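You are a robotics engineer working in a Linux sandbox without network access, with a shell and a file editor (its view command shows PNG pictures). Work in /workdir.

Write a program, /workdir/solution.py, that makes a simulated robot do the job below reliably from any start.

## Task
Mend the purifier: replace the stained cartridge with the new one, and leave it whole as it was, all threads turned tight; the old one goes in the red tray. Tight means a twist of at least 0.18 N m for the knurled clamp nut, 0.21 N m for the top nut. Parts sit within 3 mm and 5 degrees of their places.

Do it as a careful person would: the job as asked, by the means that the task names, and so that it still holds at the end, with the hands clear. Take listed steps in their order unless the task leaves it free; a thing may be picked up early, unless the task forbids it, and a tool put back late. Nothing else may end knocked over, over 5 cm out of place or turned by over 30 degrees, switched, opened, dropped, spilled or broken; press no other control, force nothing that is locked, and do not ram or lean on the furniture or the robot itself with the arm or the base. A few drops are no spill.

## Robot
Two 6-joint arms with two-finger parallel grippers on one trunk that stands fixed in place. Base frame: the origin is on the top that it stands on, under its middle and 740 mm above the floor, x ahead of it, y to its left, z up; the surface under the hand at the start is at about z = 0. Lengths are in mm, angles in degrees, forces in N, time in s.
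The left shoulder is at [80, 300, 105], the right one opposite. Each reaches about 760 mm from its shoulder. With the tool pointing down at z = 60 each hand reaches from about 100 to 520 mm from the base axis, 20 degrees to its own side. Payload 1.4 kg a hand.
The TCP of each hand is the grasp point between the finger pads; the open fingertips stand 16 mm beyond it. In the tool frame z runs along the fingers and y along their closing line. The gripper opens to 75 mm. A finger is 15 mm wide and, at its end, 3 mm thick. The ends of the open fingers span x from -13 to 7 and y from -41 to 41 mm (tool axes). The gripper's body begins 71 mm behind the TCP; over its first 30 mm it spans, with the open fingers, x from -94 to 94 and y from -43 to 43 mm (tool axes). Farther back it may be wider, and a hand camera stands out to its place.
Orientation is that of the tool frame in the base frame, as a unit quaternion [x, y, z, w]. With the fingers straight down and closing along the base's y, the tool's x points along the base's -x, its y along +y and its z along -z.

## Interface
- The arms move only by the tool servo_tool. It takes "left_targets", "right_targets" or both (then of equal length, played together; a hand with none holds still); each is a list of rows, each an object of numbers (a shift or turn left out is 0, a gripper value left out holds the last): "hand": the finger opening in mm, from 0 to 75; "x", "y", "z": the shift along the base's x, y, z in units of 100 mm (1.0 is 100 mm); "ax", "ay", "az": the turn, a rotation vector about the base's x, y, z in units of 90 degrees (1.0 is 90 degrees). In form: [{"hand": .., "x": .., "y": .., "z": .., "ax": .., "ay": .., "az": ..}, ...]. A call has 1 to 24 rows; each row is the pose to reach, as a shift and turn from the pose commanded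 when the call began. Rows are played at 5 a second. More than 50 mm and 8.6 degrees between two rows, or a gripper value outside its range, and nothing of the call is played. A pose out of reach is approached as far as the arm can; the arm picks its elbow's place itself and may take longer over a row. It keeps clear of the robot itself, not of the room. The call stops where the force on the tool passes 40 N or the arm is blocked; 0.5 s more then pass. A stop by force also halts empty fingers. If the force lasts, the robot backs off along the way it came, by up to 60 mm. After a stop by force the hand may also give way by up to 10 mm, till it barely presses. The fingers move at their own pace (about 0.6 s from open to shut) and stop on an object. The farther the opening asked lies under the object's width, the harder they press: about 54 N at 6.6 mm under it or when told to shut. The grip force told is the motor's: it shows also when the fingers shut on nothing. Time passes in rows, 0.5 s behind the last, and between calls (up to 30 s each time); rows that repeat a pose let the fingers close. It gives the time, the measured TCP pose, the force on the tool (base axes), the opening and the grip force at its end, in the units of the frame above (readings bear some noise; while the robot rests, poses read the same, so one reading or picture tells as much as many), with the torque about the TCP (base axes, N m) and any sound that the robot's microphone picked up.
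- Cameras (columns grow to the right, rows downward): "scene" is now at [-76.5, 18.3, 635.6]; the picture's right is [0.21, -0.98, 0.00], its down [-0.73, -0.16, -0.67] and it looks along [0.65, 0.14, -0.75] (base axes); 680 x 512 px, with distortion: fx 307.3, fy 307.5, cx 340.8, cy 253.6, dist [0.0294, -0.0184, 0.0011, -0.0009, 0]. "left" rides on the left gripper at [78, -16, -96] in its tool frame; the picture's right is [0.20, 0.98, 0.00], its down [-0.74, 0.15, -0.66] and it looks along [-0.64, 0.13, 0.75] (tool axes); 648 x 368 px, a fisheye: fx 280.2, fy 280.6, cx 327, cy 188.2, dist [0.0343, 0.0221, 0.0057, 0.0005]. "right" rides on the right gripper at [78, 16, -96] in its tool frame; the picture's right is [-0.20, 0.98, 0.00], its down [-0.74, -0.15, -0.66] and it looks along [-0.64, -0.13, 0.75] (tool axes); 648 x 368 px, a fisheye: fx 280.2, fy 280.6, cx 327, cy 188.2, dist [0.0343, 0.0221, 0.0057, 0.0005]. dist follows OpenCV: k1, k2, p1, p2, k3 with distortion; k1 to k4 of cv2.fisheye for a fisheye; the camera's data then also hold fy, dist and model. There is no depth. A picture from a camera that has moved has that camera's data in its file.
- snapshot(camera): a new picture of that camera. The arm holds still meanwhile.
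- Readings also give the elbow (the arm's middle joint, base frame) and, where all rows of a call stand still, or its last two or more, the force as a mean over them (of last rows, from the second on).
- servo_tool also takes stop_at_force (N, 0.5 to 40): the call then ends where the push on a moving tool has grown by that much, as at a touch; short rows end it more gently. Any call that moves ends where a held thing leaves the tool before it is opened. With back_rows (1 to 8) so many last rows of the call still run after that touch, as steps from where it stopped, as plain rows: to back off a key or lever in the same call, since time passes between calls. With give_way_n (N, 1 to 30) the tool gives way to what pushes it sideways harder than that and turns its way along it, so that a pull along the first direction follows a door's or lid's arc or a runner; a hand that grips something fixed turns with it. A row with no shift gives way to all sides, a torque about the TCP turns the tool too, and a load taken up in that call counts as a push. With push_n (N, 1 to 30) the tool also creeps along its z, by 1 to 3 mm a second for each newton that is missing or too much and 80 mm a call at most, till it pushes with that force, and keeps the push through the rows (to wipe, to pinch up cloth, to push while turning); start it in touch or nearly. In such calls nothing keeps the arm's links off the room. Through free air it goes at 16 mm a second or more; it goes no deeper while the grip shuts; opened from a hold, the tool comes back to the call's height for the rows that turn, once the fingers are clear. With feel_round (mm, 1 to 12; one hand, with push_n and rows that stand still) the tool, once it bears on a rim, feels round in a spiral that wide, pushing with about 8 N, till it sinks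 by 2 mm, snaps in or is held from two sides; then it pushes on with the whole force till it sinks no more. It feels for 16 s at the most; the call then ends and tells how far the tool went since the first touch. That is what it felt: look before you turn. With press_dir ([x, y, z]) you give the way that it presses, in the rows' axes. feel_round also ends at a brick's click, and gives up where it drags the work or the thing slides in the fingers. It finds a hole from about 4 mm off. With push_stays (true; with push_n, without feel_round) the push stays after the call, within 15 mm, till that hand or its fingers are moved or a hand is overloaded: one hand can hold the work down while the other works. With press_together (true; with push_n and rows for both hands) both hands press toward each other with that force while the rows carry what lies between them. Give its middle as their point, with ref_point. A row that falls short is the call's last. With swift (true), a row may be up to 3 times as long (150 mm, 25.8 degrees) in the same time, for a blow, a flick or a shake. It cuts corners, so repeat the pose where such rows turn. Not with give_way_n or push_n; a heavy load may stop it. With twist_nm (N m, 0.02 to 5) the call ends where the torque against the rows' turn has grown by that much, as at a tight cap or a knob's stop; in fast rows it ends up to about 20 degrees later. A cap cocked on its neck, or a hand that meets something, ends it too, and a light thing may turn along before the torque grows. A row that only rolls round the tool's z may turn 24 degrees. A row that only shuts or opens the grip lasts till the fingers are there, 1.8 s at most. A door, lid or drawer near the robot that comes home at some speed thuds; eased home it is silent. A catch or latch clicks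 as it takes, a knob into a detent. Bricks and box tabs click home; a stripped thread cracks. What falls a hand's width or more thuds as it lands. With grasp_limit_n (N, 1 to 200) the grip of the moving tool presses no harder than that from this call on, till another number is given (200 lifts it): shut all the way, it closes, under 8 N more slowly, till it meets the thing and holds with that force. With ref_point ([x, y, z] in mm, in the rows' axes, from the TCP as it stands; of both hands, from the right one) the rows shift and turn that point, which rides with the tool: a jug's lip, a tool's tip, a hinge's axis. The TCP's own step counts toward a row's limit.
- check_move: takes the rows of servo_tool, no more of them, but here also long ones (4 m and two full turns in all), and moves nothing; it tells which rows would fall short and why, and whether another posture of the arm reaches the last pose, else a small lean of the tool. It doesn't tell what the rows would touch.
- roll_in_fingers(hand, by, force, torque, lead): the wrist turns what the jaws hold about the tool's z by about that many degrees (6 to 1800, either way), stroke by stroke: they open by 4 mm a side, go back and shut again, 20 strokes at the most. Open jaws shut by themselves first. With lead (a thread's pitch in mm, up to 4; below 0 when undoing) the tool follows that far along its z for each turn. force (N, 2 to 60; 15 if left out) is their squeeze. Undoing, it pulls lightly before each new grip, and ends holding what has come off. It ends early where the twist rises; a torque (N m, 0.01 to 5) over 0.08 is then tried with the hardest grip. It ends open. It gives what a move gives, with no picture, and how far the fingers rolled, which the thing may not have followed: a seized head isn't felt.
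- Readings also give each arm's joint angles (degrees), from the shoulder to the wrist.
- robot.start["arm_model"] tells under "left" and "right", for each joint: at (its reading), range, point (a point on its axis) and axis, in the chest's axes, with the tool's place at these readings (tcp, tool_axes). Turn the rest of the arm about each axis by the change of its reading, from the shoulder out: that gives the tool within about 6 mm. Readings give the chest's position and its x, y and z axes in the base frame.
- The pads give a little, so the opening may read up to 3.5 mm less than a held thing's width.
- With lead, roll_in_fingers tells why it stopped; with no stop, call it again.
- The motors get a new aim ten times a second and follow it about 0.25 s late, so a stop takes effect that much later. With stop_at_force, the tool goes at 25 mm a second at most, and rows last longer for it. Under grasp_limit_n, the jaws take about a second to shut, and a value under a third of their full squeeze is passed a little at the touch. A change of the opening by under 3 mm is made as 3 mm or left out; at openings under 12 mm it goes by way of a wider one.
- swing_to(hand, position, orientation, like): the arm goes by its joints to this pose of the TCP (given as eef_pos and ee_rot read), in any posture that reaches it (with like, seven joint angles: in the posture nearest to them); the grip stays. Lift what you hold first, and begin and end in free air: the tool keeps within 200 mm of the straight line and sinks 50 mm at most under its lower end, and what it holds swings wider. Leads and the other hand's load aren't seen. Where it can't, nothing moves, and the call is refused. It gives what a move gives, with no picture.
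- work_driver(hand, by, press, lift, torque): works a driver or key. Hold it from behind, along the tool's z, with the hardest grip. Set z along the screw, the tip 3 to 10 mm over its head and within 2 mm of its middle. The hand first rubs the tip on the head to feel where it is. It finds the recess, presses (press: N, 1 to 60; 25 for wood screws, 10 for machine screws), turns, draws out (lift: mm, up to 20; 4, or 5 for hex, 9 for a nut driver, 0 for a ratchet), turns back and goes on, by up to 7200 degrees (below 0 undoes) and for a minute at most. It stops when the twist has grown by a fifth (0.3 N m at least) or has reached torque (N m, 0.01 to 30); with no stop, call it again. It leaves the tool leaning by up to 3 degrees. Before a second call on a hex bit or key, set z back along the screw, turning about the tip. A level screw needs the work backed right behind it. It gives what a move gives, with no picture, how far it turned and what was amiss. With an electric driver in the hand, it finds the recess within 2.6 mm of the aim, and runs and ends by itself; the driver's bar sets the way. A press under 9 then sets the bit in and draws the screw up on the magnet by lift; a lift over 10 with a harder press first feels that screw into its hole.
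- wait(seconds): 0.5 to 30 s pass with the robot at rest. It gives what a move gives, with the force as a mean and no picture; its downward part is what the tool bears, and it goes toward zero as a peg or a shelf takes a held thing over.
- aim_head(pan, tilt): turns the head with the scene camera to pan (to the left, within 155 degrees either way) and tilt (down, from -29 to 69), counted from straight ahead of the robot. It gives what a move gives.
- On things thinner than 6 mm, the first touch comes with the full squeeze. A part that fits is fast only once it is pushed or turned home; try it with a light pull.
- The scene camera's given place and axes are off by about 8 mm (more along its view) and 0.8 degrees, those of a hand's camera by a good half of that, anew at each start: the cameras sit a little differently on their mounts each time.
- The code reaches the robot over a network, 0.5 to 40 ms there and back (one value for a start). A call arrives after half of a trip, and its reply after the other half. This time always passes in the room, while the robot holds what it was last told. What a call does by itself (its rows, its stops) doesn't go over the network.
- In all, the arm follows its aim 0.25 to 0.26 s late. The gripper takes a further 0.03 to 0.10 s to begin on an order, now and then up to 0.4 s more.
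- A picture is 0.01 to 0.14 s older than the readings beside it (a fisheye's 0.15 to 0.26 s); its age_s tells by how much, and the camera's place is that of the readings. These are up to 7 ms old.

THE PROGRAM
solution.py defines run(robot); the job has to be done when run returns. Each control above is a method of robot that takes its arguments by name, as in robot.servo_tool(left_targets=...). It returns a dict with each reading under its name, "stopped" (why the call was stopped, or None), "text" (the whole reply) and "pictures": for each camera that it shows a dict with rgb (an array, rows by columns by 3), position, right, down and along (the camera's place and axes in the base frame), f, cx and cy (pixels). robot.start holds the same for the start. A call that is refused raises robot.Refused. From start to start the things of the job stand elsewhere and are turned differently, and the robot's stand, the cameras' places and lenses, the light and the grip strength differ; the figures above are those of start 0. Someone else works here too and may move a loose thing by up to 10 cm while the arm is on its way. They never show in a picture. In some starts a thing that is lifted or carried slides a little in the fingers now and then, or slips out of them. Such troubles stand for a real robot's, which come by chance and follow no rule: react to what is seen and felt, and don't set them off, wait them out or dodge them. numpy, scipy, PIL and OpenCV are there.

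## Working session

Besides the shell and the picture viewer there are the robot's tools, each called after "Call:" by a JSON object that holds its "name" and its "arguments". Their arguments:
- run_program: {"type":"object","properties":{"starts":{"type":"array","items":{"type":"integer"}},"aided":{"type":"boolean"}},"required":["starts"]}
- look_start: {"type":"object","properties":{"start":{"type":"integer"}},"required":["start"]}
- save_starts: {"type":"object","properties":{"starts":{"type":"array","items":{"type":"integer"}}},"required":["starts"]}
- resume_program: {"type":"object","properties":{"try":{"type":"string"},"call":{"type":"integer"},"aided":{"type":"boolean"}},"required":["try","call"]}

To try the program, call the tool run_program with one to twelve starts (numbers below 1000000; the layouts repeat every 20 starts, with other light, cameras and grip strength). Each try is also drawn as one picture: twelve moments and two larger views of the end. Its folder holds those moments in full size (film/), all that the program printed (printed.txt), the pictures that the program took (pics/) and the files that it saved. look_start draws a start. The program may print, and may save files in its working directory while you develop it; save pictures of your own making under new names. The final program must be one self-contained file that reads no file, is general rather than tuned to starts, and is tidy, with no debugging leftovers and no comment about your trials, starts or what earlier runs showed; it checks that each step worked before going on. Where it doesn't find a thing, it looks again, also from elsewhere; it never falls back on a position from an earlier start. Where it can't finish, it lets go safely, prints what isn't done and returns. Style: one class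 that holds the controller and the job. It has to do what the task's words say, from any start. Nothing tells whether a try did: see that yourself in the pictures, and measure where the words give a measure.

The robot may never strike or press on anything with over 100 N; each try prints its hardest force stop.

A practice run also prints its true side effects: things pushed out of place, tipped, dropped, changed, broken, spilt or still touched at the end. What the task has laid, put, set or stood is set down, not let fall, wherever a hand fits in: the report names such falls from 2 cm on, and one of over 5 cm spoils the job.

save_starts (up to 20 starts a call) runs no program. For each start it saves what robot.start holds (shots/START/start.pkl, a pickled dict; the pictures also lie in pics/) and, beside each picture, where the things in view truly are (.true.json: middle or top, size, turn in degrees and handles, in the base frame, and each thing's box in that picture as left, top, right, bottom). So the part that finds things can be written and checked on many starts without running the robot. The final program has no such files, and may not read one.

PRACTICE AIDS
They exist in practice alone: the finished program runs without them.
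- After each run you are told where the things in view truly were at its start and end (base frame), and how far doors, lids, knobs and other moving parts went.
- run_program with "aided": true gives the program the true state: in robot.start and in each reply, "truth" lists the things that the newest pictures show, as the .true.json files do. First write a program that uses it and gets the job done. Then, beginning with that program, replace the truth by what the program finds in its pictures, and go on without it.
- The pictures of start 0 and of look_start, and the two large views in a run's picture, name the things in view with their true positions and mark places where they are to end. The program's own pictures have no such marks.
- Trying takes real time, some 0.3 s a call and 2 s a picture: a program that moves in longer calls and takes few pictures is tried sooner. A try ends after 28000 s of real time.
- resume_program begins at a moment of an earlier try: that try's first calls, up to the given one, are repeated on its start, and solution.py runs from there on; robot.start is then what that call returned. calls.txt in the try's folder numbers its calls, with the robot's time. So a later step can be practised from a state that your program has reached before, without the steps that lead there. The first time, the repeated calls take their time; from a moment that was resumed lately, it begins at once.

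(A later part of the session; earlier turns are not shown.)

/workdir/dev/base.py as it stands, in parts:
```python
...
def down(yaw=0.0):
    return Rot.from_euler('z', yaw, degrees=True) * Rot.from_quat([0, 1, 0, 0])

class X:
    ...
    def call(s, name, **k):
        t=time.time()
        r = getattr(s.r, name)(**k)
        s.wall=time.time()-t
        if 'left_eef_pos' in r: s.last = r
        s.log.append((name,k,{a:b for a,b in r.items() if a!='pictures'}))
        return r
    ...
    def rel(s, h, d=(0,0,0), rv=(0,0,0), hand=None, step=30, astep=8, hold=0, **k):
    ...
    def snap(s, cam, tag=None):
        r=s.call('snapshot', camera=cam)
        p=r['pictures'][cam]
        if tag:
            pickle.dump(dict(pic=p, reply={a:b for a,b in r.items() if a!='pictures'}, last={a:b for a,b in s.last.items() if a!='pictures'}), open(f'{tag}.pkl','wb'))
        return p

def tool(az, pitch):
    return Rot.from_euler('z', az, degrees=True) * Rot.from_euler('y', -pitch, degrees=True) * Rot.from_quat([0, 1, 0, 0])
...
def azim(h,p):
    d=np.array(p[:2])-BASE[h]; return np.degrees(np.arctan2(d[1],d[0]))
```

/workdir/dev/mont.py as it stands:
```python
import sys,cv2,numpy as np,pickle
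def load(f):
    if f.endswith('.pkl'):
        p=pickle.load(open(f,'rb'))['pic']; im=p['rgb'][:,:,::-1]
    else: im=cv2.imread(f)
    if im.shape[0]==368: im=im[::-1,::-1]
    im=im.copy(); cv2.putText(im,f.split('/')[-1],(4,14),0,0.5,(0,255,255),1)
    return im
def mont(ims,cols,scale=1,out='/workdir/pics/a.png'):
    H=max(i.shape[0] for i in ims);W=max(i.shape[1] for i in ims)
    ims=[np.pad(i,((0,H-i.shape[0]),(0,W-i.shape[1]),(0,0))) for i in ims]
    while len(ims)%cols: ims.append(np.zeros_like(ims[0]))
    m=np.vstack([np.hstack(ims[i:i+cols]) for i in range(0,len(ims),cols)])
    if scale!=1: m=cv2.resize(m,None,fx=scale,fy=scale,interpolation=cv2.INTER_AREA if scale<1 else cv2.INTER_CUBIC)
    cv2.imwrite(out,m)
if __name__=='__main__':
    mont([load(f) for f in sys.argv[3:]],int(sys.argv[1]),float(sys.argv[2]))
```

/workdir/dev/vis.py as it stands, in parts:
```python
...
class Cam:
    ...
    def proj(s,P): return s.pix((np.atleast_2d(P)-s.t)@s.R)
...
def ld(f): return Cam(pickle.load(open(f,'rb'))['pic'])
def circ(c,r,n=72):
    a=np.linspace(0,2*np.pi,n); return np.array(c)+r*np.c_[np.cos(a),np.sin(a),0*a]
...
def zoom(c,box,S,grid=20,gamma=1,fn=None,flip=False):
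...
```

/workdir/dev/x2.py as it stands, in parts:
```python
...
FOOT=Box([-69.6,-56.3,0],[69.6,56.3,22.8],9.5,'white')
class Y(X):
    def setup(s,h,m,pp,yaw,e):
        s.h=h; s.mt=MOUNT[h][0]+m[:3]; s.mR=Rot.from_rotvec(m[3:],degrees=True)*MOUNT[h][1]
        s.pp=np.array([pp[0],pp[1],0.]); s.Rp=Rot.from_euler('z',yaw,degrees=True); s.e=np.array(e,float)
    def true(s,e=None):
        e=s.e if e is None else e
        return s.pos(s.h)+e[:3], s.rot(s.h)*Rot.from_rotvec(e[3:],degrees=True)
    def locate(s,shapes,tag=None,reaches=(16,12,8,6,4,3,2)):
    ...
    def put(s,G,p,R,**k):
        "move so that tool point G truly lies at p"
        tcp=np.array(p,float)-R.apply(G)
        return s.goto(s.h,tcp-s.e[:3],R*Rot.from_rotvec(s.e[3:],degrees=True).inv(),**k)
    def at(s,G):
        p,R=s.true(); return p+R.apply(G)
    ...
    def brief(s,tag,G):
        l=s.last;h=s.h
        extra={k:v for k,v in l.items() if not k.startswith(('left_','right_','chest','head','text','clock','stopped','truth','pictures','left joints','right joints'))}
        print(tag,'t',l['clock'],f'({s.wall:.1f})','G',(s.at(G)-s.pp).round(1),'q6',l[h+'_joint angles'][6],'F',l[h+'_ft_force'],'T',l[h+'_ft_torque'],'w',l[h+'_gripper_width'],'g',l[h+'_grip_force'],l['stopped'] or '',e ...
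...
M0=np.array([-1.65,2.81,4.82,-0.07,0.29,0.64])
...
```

```bash
cd /workdir
tail -1 runs/009*/calls.txt; cat > dev/e8.py <<'EOF'
def run(robot):
    x=Y(robot); h='left'
    x.setup(h,M0,(282,131),-60,[0.8,3.4,-2,.9,1.3,2.8]); c=x.pp
    az=azim(h,c); RS=(6,4,3,2)
    def tr(tag):
        r=x.call('snapshot',camera='scene'); pickle.dump(dict(pic=r['pictures']['scene'],truth=r['truth']),open(tag+'.pkl','wb'))
    def park(p,z,tag,pitch=20):
        p=np.array([*p,0.])
        x.put(G,p+[0,0,160],tool(azim(h,p),pitch),step=45)
        x.put(G,p+[0,0,z+12],tool(azim(h,p),pitch),step=45); x.snap(h,tag+'0')
        r=x.rel(h,[0,0,-22],step=5,stop_at_force=3); x.brief('down',G)
        x.rel(h,hand=60); x.snap(h,tag+'1'); x.rel(h,[0,0,35]); x.snap(h,tag+'2'); x.rel(h,[0,0,120],step=45)
    park((400,230),12,'pn')
    x.put(G,c+[0,0,170],tool(az,20),step=45,hand=56)
    x.put(G,c+[0,0,106],tool(az,20),hold=1); x.locate([FOOT],'h0',RS); x.put(G,c+[0,0,106],tool(az,20),hold=1)
    x.rel(h,hand=0,grasp_limit_n=30); x.brief('shut',G); x.snap(h,'h1')
    x.rel(h,[0,0,20],step=10); x.snap(h,'h2'); x.rel(h,[0,0,38],step=10); x.snap(h,'h3'); x.brief('up',G)
    park((220,270),12,'pd')
    x.put(G,c+[0,0,170],tool(az,20),step=45,hand=60)
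    x.put(G,c+[0,0,80],tool(az,20),hold=1); x.locate([FOOT],'i0',RS); x.put(G,c+[0,0,80],tool(az,20),hold=1)
    x.rel(h,hand=0,grasp_limit_n=30); x.brief('shut',G); x.snap(h,'i1')
    x.rel(h,[0,0,30],step=10); x.snap(h,'i2'); x.rel(h,[0,0,100],step=15); x.snap(h,'i3'); x.brief('up',G)
    park((300,-100),60,'pc',25)
    k=0
    for back,z,daz,pitch in ((0,170,0,20),(0,170,40,20),(0,170,80,20),(0,170,40,20),(0,170,0,20),(0,170,-40,20),(0,170,-80,20),(0,170,-40,20),(0,170,0,20),(0,170,0,8),(0,170,0,20),(0,120,0,20),(0,75,0,20),(0,120,0,20),(50,120,0,35),(60,220,0,20),(110,120,0,25),(60,130,-60,20),(60,130,60,20)):
        u=np.array([np.cos(np.radians(az+daz)),np.sin(np.radians(az+daz)),0])
        if k==0: x.put(G,[300,-100,180],tool(az,20),step=45)
        if k>16: x.put(G,x.at(G)*[1,1,0]+[0,0,170],None or x.true()[1],step=45); x.put(G,c-back*u+[0,0,170],tool(az+daz,pitch),step=60,astep=20,swift=True)
        x.put(G,c-back*u+[0,0,z],tool(az+daz,pitch),hold=1,step=60,astep=20,swift=True); x.snap(h,f'k{k}'); k+=1
    x.rel(h,[0,0,50])
    tr('s1')
EOF
cat dev/base.py dev/vis.py dev/x2.py dev/e8.py > solution.py
```

```text
197 303.6 s snapshot
```

Call:
{"name": "resume_program", "arguments": {"try": "009_start0", "call": 197, "aided": true}}

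```text
start 0: the program ran to its end; ended at 370 s after 92 calls; force stops 0; side effects: none; picture: runs/010_start0/film.png
truly, at the start (base frame, mm): purifier foot middle [288.0, 121.0, 72.0], turned -60.0 degrees; new cartridge middle [345.0, 313.0, 43.0], turned 16.0 degrees; purifier housing middle [282.0, 131.0, 79.0], turned -60.0 degrees; top nut middle [282.0, 131.0, 143.0], turned -60.0 degrees; scrap top [306.0, -109.0, 4.0], turned -112.0 degrees; spare board middle [310.0, 340.0, 10.0], turned -90.0 degrees; purifier leaflet middle [584.0, 268.0, 133.0], turned -92.0 degrees; red tray middle [306.0, -109.0, 15.0], turned -112.0 degrees
truly, at the end (base frame, mm): purifier foot middle [288.0, 121.0, 72.0], turned -60.0 degrees; new cartridge middle [345.0, 313.0, 43.0], turned 16.0 degrees; pressure disc middle [221.0, 261.0, 6.0], turned -37.0 degrees; purifier housing middle [204.0, 461.0, 55.0], turned 27.0 degrees; knurled clamp nut middle [395.0, 227.0, 7.0], turned 12.0 degrees; top nut middle [302.0, 430.0, 9.0], turned 2.0 degrees; stained cartridge middle [306.0, -101.0, 39.0], turned -84.0 degrees; scrap top [306.0, -109.0, 4.0], turned -112.0 degrees; red tray middle [306.0, -109.0, 15.0], turned -112.0 degrees; spare board middle [310.0, 340.0, 10.0], turned -90.0 degrees; purifier leaflet middle [584.0, 268.0, 133.0], turned -92.0 degrees
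down t 307.9 (2.9) G [118.3  97.9  11.7] q6 3.7 F [-0.1, 0.2, -0.3] T [0.02, -0.02, -0.01] w 23.2 g 54.7 stopped in row 5 (left hand): the force on the tool changed by as much as was asked; the commanded pose now lies on the row's line, as far along as the tool got 
  e [ 0.5   2.77 -2.76  1.21  1.31  3.06]
shut t 316.3 (3.0) G [ -1.    0.4 105. ] q6 3.7 F [0.3, 0.0, 1.1] T [-0.02, -0.05, 0.03] w 36.5 g 25.5  
up t 319.1 (0.8) G [  0.2   1.1 162.7] q6 3.7 F [-2.8, 1.8, -3.1] T [-0.04, -0.04, 0.0] w 36.2 g 31.9  
down t 322.6 (2.0) G [-63.  138.8  88.8] q6 4.8 F [0.5, -0.8, 0.0] T [0.08, 0.11, 0.06] w 36.2 g 32.1 stopped in row 2 (left hand): the force on the tool changed by as much as was asked; the commanded pose now lies on the row's line, as far along as the tool got {'left hand out of reach, approached as far as the arm can': "row 1 (row 1: the arm would meet the robot's body; short by 4.0 mm and 0.0 degrees)"}
  e [ 0.93  3.15 -3.24  1.    1.32  3.16]
shut t 331.2 (2.7) G [-0.9 -0.4 78.3] q6 3.7 F [1.3, 0.1, -0.5] T [0.02, -0.03, 0.0] w 38.2 g 26.5  
up t 334.3 (0.8) G [ -3.3   1.5 205.2] q6 3.7 F [2.4, -1.5, 0.6] T [-0.04, -0.03, -0.01] w 38.2 g 27.0  
down t 338.3 (2.5) G [  16.3 -230.2   63.2] q6 3.6 F [-0.1, 2.3, -0.1] T [0.0, -0.01, -0.01] w 38.2 g 26.1 stopped in row 3 (left hand): the force on the tool changed by as much as was asked; the commanded pose now lies on the row's line, as far along as the tool got
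```

```bash
cd /workdir; cd runs/010*; python3 /workdir/dev/mont.py 3 0.85 pn0.pkl pn2.pkl h3.pkl pd2.pkl i3.pkl pc2.pkl k0.pkl k14.pkl s1.pkl
```

```text
(no output)
```

View /workdir/pics/a.png

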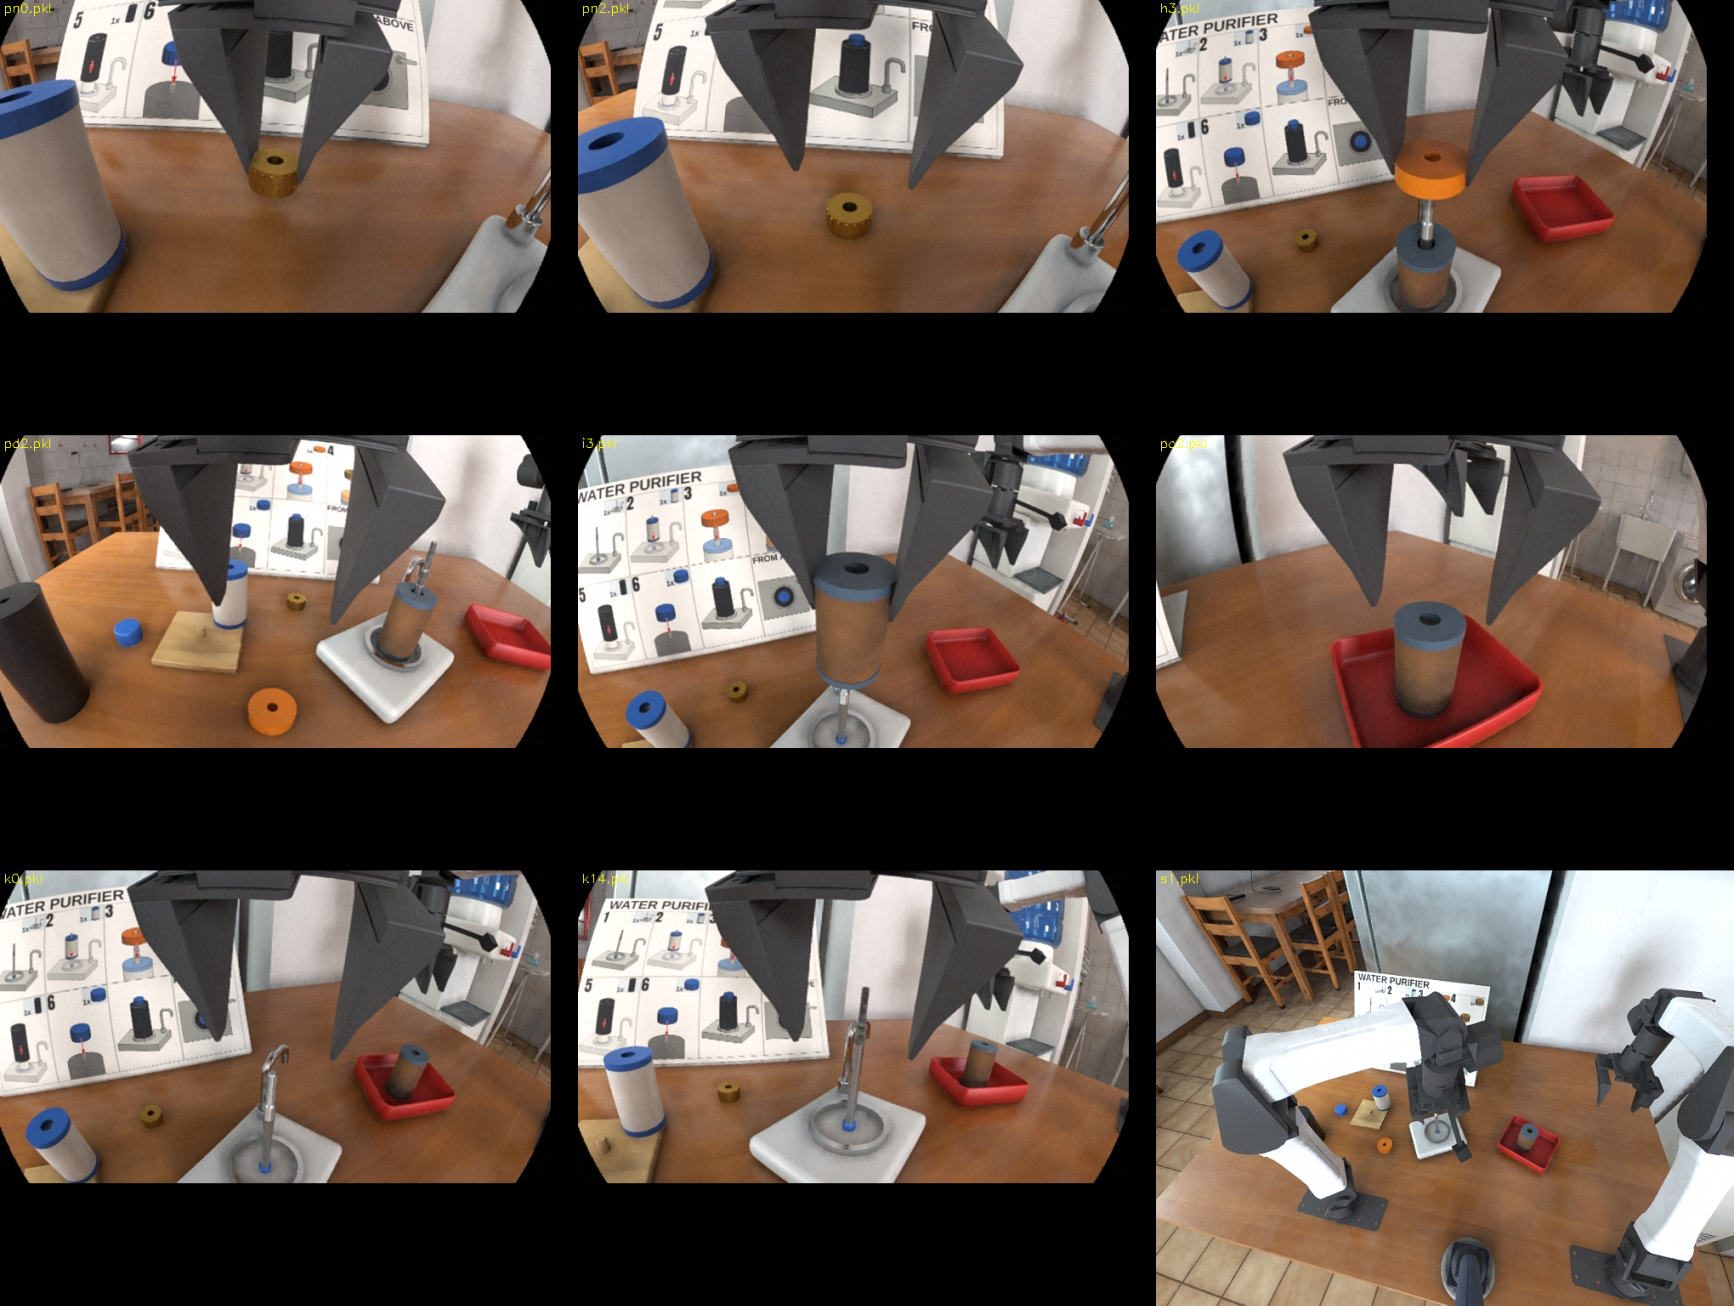

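```bash
cd /workdir
cd dev; python3 -c "
from vis import *
from mont import mont
r='../runs/010_start0/'
ims=[zoom(ld(r+'k17.pkl'),(240,10,400,250),3,flip=True),zoom(ld(r+'k12.pkl'),(240,90,400,330),3,flip=True),zoom(ld(r+'k6.pkl'),(240,0,400,240),3,flip=True)]
mont(ims,3,1)
"
```

```text
(no output)
```

View /workdir/pics/a.png

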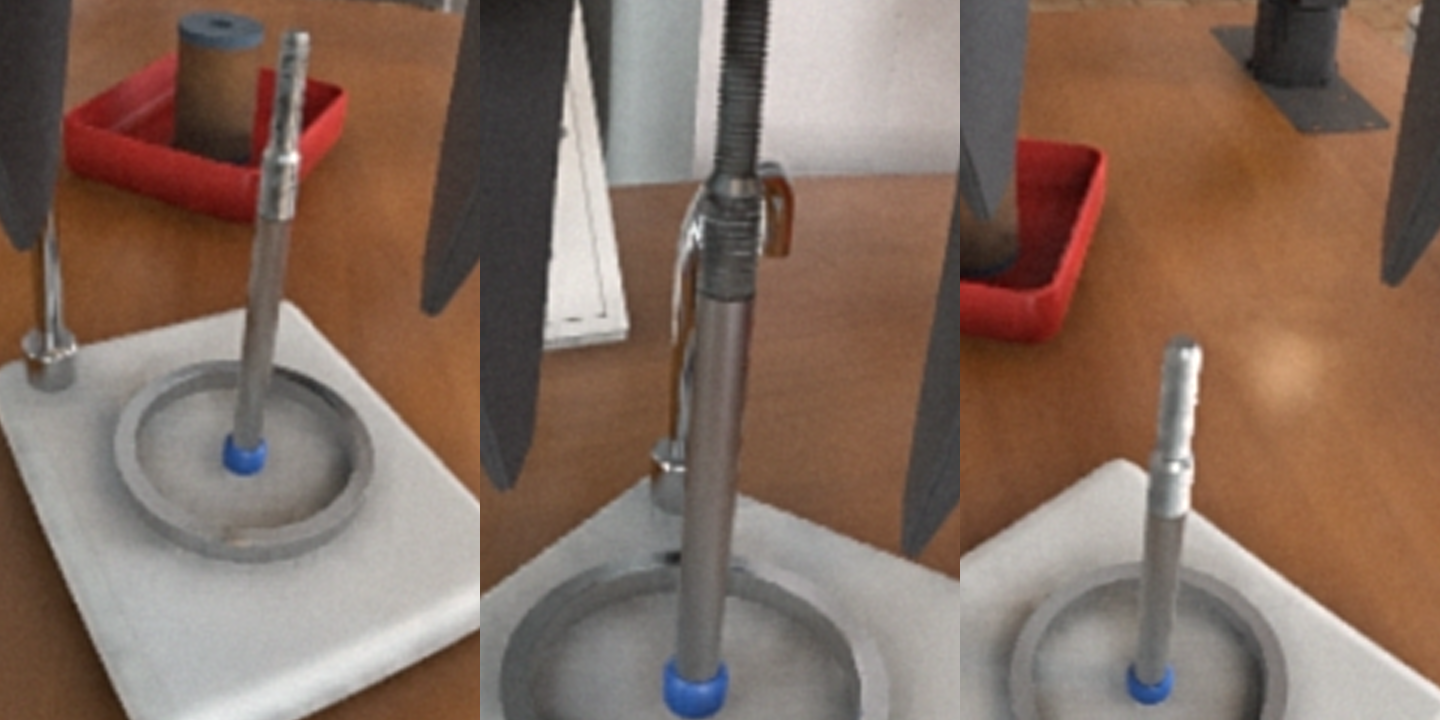

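```bash
cd /workdir/dev; python3 -c "
from vis import *
from mont import mont
ims=[]
for s in range(20):
    c=Cam(pickle.load(open(f'../shots/{s}/start.pkl','rb'))['pictures']['scene'])
    X,Y=np.meshgrid(np.arange(800,-250,-5.),np.arange(850,-850,-5.),indexing='ij')
    uv=c.proj(np.c_[X.ravel(),Y.ravel(),0*X.ravel()]).reshape(*X.shape,2).astype('float32')
    im=cv2.remap(c.rgb[:,:,::-1].copy(),uv[...,0],uv[...,1],1)
    cv2.rectangle(im,((850-500)//5,(800-500)//5),((850+400)//5,(800-100)//5),(0,255,0),1)
    cv2.putText(im,str(s),(4,14),0,.5,(0,255,255),1)
    ims.append(im)
mont(ims,5,1)
"
```

```text
(no output)
```

View /workdir/pics/a.png

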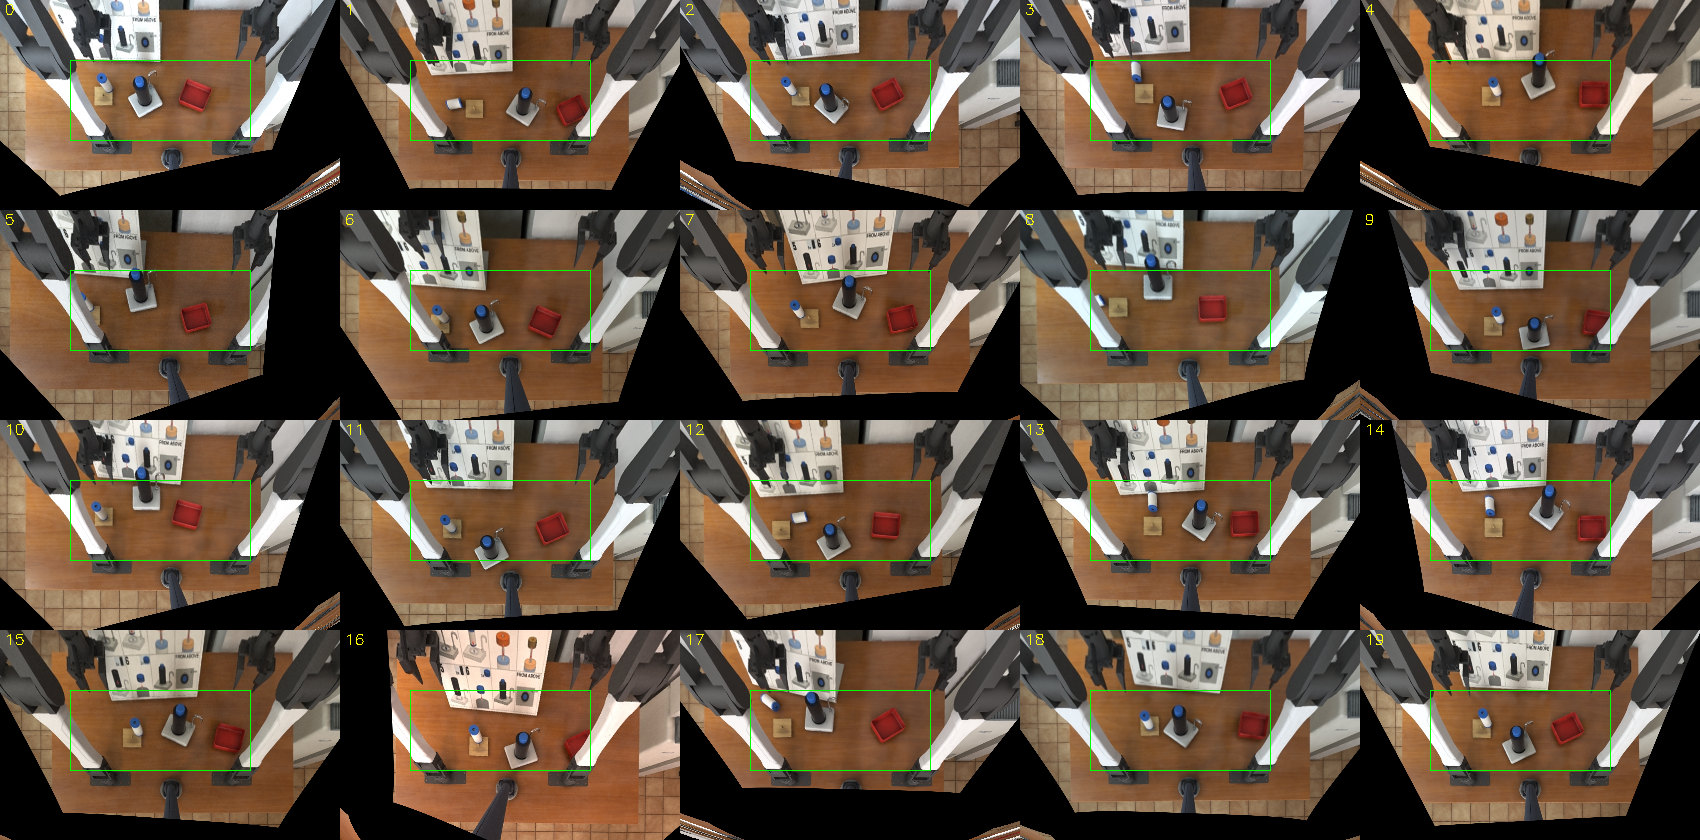

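```bash
cd /workdir
cd dev; python3 -c "
from vis import *
import json
def med(c,P):
    uv=np.round(c.proj(P)).astype(int); k=(uv[:,0]>0)&(uv[:,0]<c.rgb.shape[1])&(uv[:,1]>0)&(uv[:,1]<c.rgb.shape[0]); return np.median(c.rgb[uv[k,1],uv[k,0]],0)
f=lambda v:f'{v[0]:3.0f} {v[1]/v[0]:.2f} {v[2]/v[0]:.2f}'
print('   table | foot | tray | board | nut || R table | R finger')
for s in range(0,20):
    d=pickle.load(open(f'../shots/{s}/start.pkl','rb')); c=Cam(d['pictures']['scene']); T={t['name']:t for t in json.load(open(f'../shots/{s}/pics/000_scene.true.json'))['things']}
    X,Y=np.meshgrid(np.arange(120,400,10.),np.arange(-250,250,10.)); tb=med(c,np.c_[X.ravel(),Y.ravel(),0*X.ravel()])
    o=T['top nut']['centre']; r=Cam(d['pictures']['right'])
    print(s,f(tb),'|',f(med(c,circ([o[0],o[1],24],46))),'|',f(med(c,circ(T['scrap']['top'],30))),'|',f(med(c,circ(T['spare board']['centre'],30))),'|',f(med(c,circ([o[0],o[1],150],6))),'||',f(np.median(r.rgb[60:200,270:380].reshape(-1,3),0)),'|',f(np.median(r.rgb[250:280,470:490].reshape(-1,3),0)))
for r,k,pts in (('010','pn2',dict(brass=(335,250),side=(320,266),table=(400,260))),('010','pn0',dict(brass=(340,187),side=(320,215),table=(400,260))),('010','h3',dict(disc=(345,187),side=(325,220),end=(330,300),body=(315,335),brass=(182,279))),('010','pd2',dict(disc=(335,320),side=(320,345),brass=(353,191),board=(230,245),table=(250,330),body=(478,235),end=(490,200)))):
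    c=ld(f'../runs/{r}_start0/{k}.pkl'); im=c.rgb[::-1,::-1]
    print(k,{n:f(np.median(im[v-1:v+2,u-1:u+2].reshape(-1,3),0)) for n,(u,v) in pts.items()})
"
```

```text
   table | foot | tray | board | nut || R table | R finger
0 137 0.68 0.43 | 188 1.04 1.06 | 145 0.31 0.30 | 200 0.87 0.63 |  55 2.09 3.76 || 109 0.72 0.54 |  78 1.06 1.14
1 118 0.64 0.37 | 140 0.98 0.94 | 118 0.28 0.24 | 148 0.78 0.49 |  46 1.74 2.98 || 110 0.67 0.45 |  79 0.99 0.97
2 121 0.65 0.40 | 133 1.00 0.99 | 130 0.25 0.23 | 156 0.83 0.58 |  50 1.90 3.42 || 107 0.64 0.44 |  80 0.99 1.02
3 118 0.65 0.41 | 119 0.98 0.98 | 110 0.25 0.24 | 154 0.82 0.57 |  35 1.10 1.90 ||  97 0.71 0.54 |  61 1.05 1.15
4 127 0.61 0.34 | 148 0.95 0.86 | 126 0.26 0.21 | 168 0.78 0.49 |  51 1.73 2.84 ||  96 0.66 0.42 |  49 0.98 0.94
5 106 0.65 0.41 | 132 1.02 1.00 | 112 0.29 0.26 | 132 0.88 0.82 |  40 2.02 3.66 || 106 0.67 0.46 |  76 0.96 0.96
6 107 0.64 0.37 | 146 0.99 0.95 | 106 0.28 0.25 | 128 0.92 0.66 |  45 1.91 3.36 || 133 0.65 0.41 |  54 0.91 0.81
7 117 0.62 0.35 | 108 0.96 0.87 | 119 0.26 0.21 | 134 0.77 0.48 |  43 1.77 2.88 || 116 0.67 0.45 |  76 0.97 0.96
8 119 0.68 0.42 | 128 1.08 1.07 | 130 0.29 0.27 | 143 0.87 0.62 |  44 1.91 3.36 || 115 0.67 0.44 |  79 0.96 0.94
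9 107 0.66 0.40 | 128 1.01 0.98 | 108 0.29 0.26 | 148 0.82 0.56 |  41 1.90 3.44 || 114 0.65 0.41 |  75 0.96 0.93
10 130 0.64 0.38 | 151 1.00 0.97 | 136 0.28 0.25 | 146 0.90 0.67 |  51 1.78 3.10 || 116 0.66 0.44 |  78 0.97 0.96
11 116 0.66 0.38 | 127 1.01 1.06 | 125 0.27 0.24 | 103 0.85 0.66 |  44 1.90 3.27 || 112 0.65 0.43 |  74 0.96 0.93
12 112 0.63 0.37 | 133 0.97 0.89 | 117 0.26 0.22 | 165 0.81 0.52 |  45 1.80 3.07 || 112 0.67 0.45 |  72 0.99 0.97
13 120 0.67 0.40 | 143 1.01 0.98 | 117 0.28 0.25 | 166 0.83 0.54 |  47 1.91 3.39 || 134 0.65 0.43 |  86 0.93 0.91
14 126 0.67 0.41 | 156 1.03 1.02 | 121 0.30 0.28 | 170 0.83 0.57 |  50 1.88 3.32 || 124 0.66 0.46 |  83 0.98 0.99
15 109 0.63 0.35 | 126 0.98 0.88 | 119 0.24 0.18 | 144 0.79 0.51 |  40 1.90 3.17 || 129 0.62 0.39 |  81 0.91 0.88
16 140 0.59 0.34 | 150 0.89 0.83 | 212 0.81 0.77 | 187 0.74 0.49 |  60 1.55 2.45 || 117 0.62 0.38 |  72 0.93 0.90
17 122 0.61 0.36 | 138 0.97 0.93 | 127 0.26 0.23 | 169 0.80 0.53 |  44 1.86 3.32 || 100 0.65 0.44 |  71 0.93 0.93
18 113 0.67 0.41 | 124 1.01 0.97 | 113 0.29 0.26 | 140 0.84 0.60 |  40 1.95 3.52 || 107 0.66 0.44 |  74 0.97 0.96
19 117 0.64 0.38 | 130 0.97 0.92 | 122 0.25 0.22 | 156 0.82 0.56 |  45 1.91 3.36 ||  89 0.64 0.40 |  55 0.96 0.95
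pn2 {'brass': '134 0.75 0.31', 'side': '104 0.61 0.19', 'table': '123 0.70 0.50'}
pn0 {'brass': '129 0.76 0.36', 'side': '111 0.63 0.23', 'table': '110 0.71 0.50'}
h3 {'disc': '129 0.57 0.31', 'side': '230 0.54 0.13', 'end': ' 64 1.12 1.25', 'body': '115 0.69 0.47', 'brass': '115 0.75 0.31'}
pd2 {'disc': '195 0.54 0.19', 'side': '207 0.53 0.15', 'brass': '164 0.77 0.38', 'board': '155 0.78 0.54', 'table': '114 0.61 0.36', 'body': '133 0.70 0.50', 'end': ' 99 1.16 1.35'}
```

```bash
cd /workdir; ls; ls dev runs
```

```text
dev
pics
runs
shots
solution.py
start0
dev:
base.py
e0.pkl
e1.py
e2.py
e3.py
e4.py
e5.py
e6.py
e7.py
e8.py
f1.py
fing.pkl
fing.py
kin.py
mont.py
vis.py
x2.py

runs:
002_start1
003_start18
004_start0
005_start8
006_start0
007_start0
008_start0
009_start0
010_start0
```

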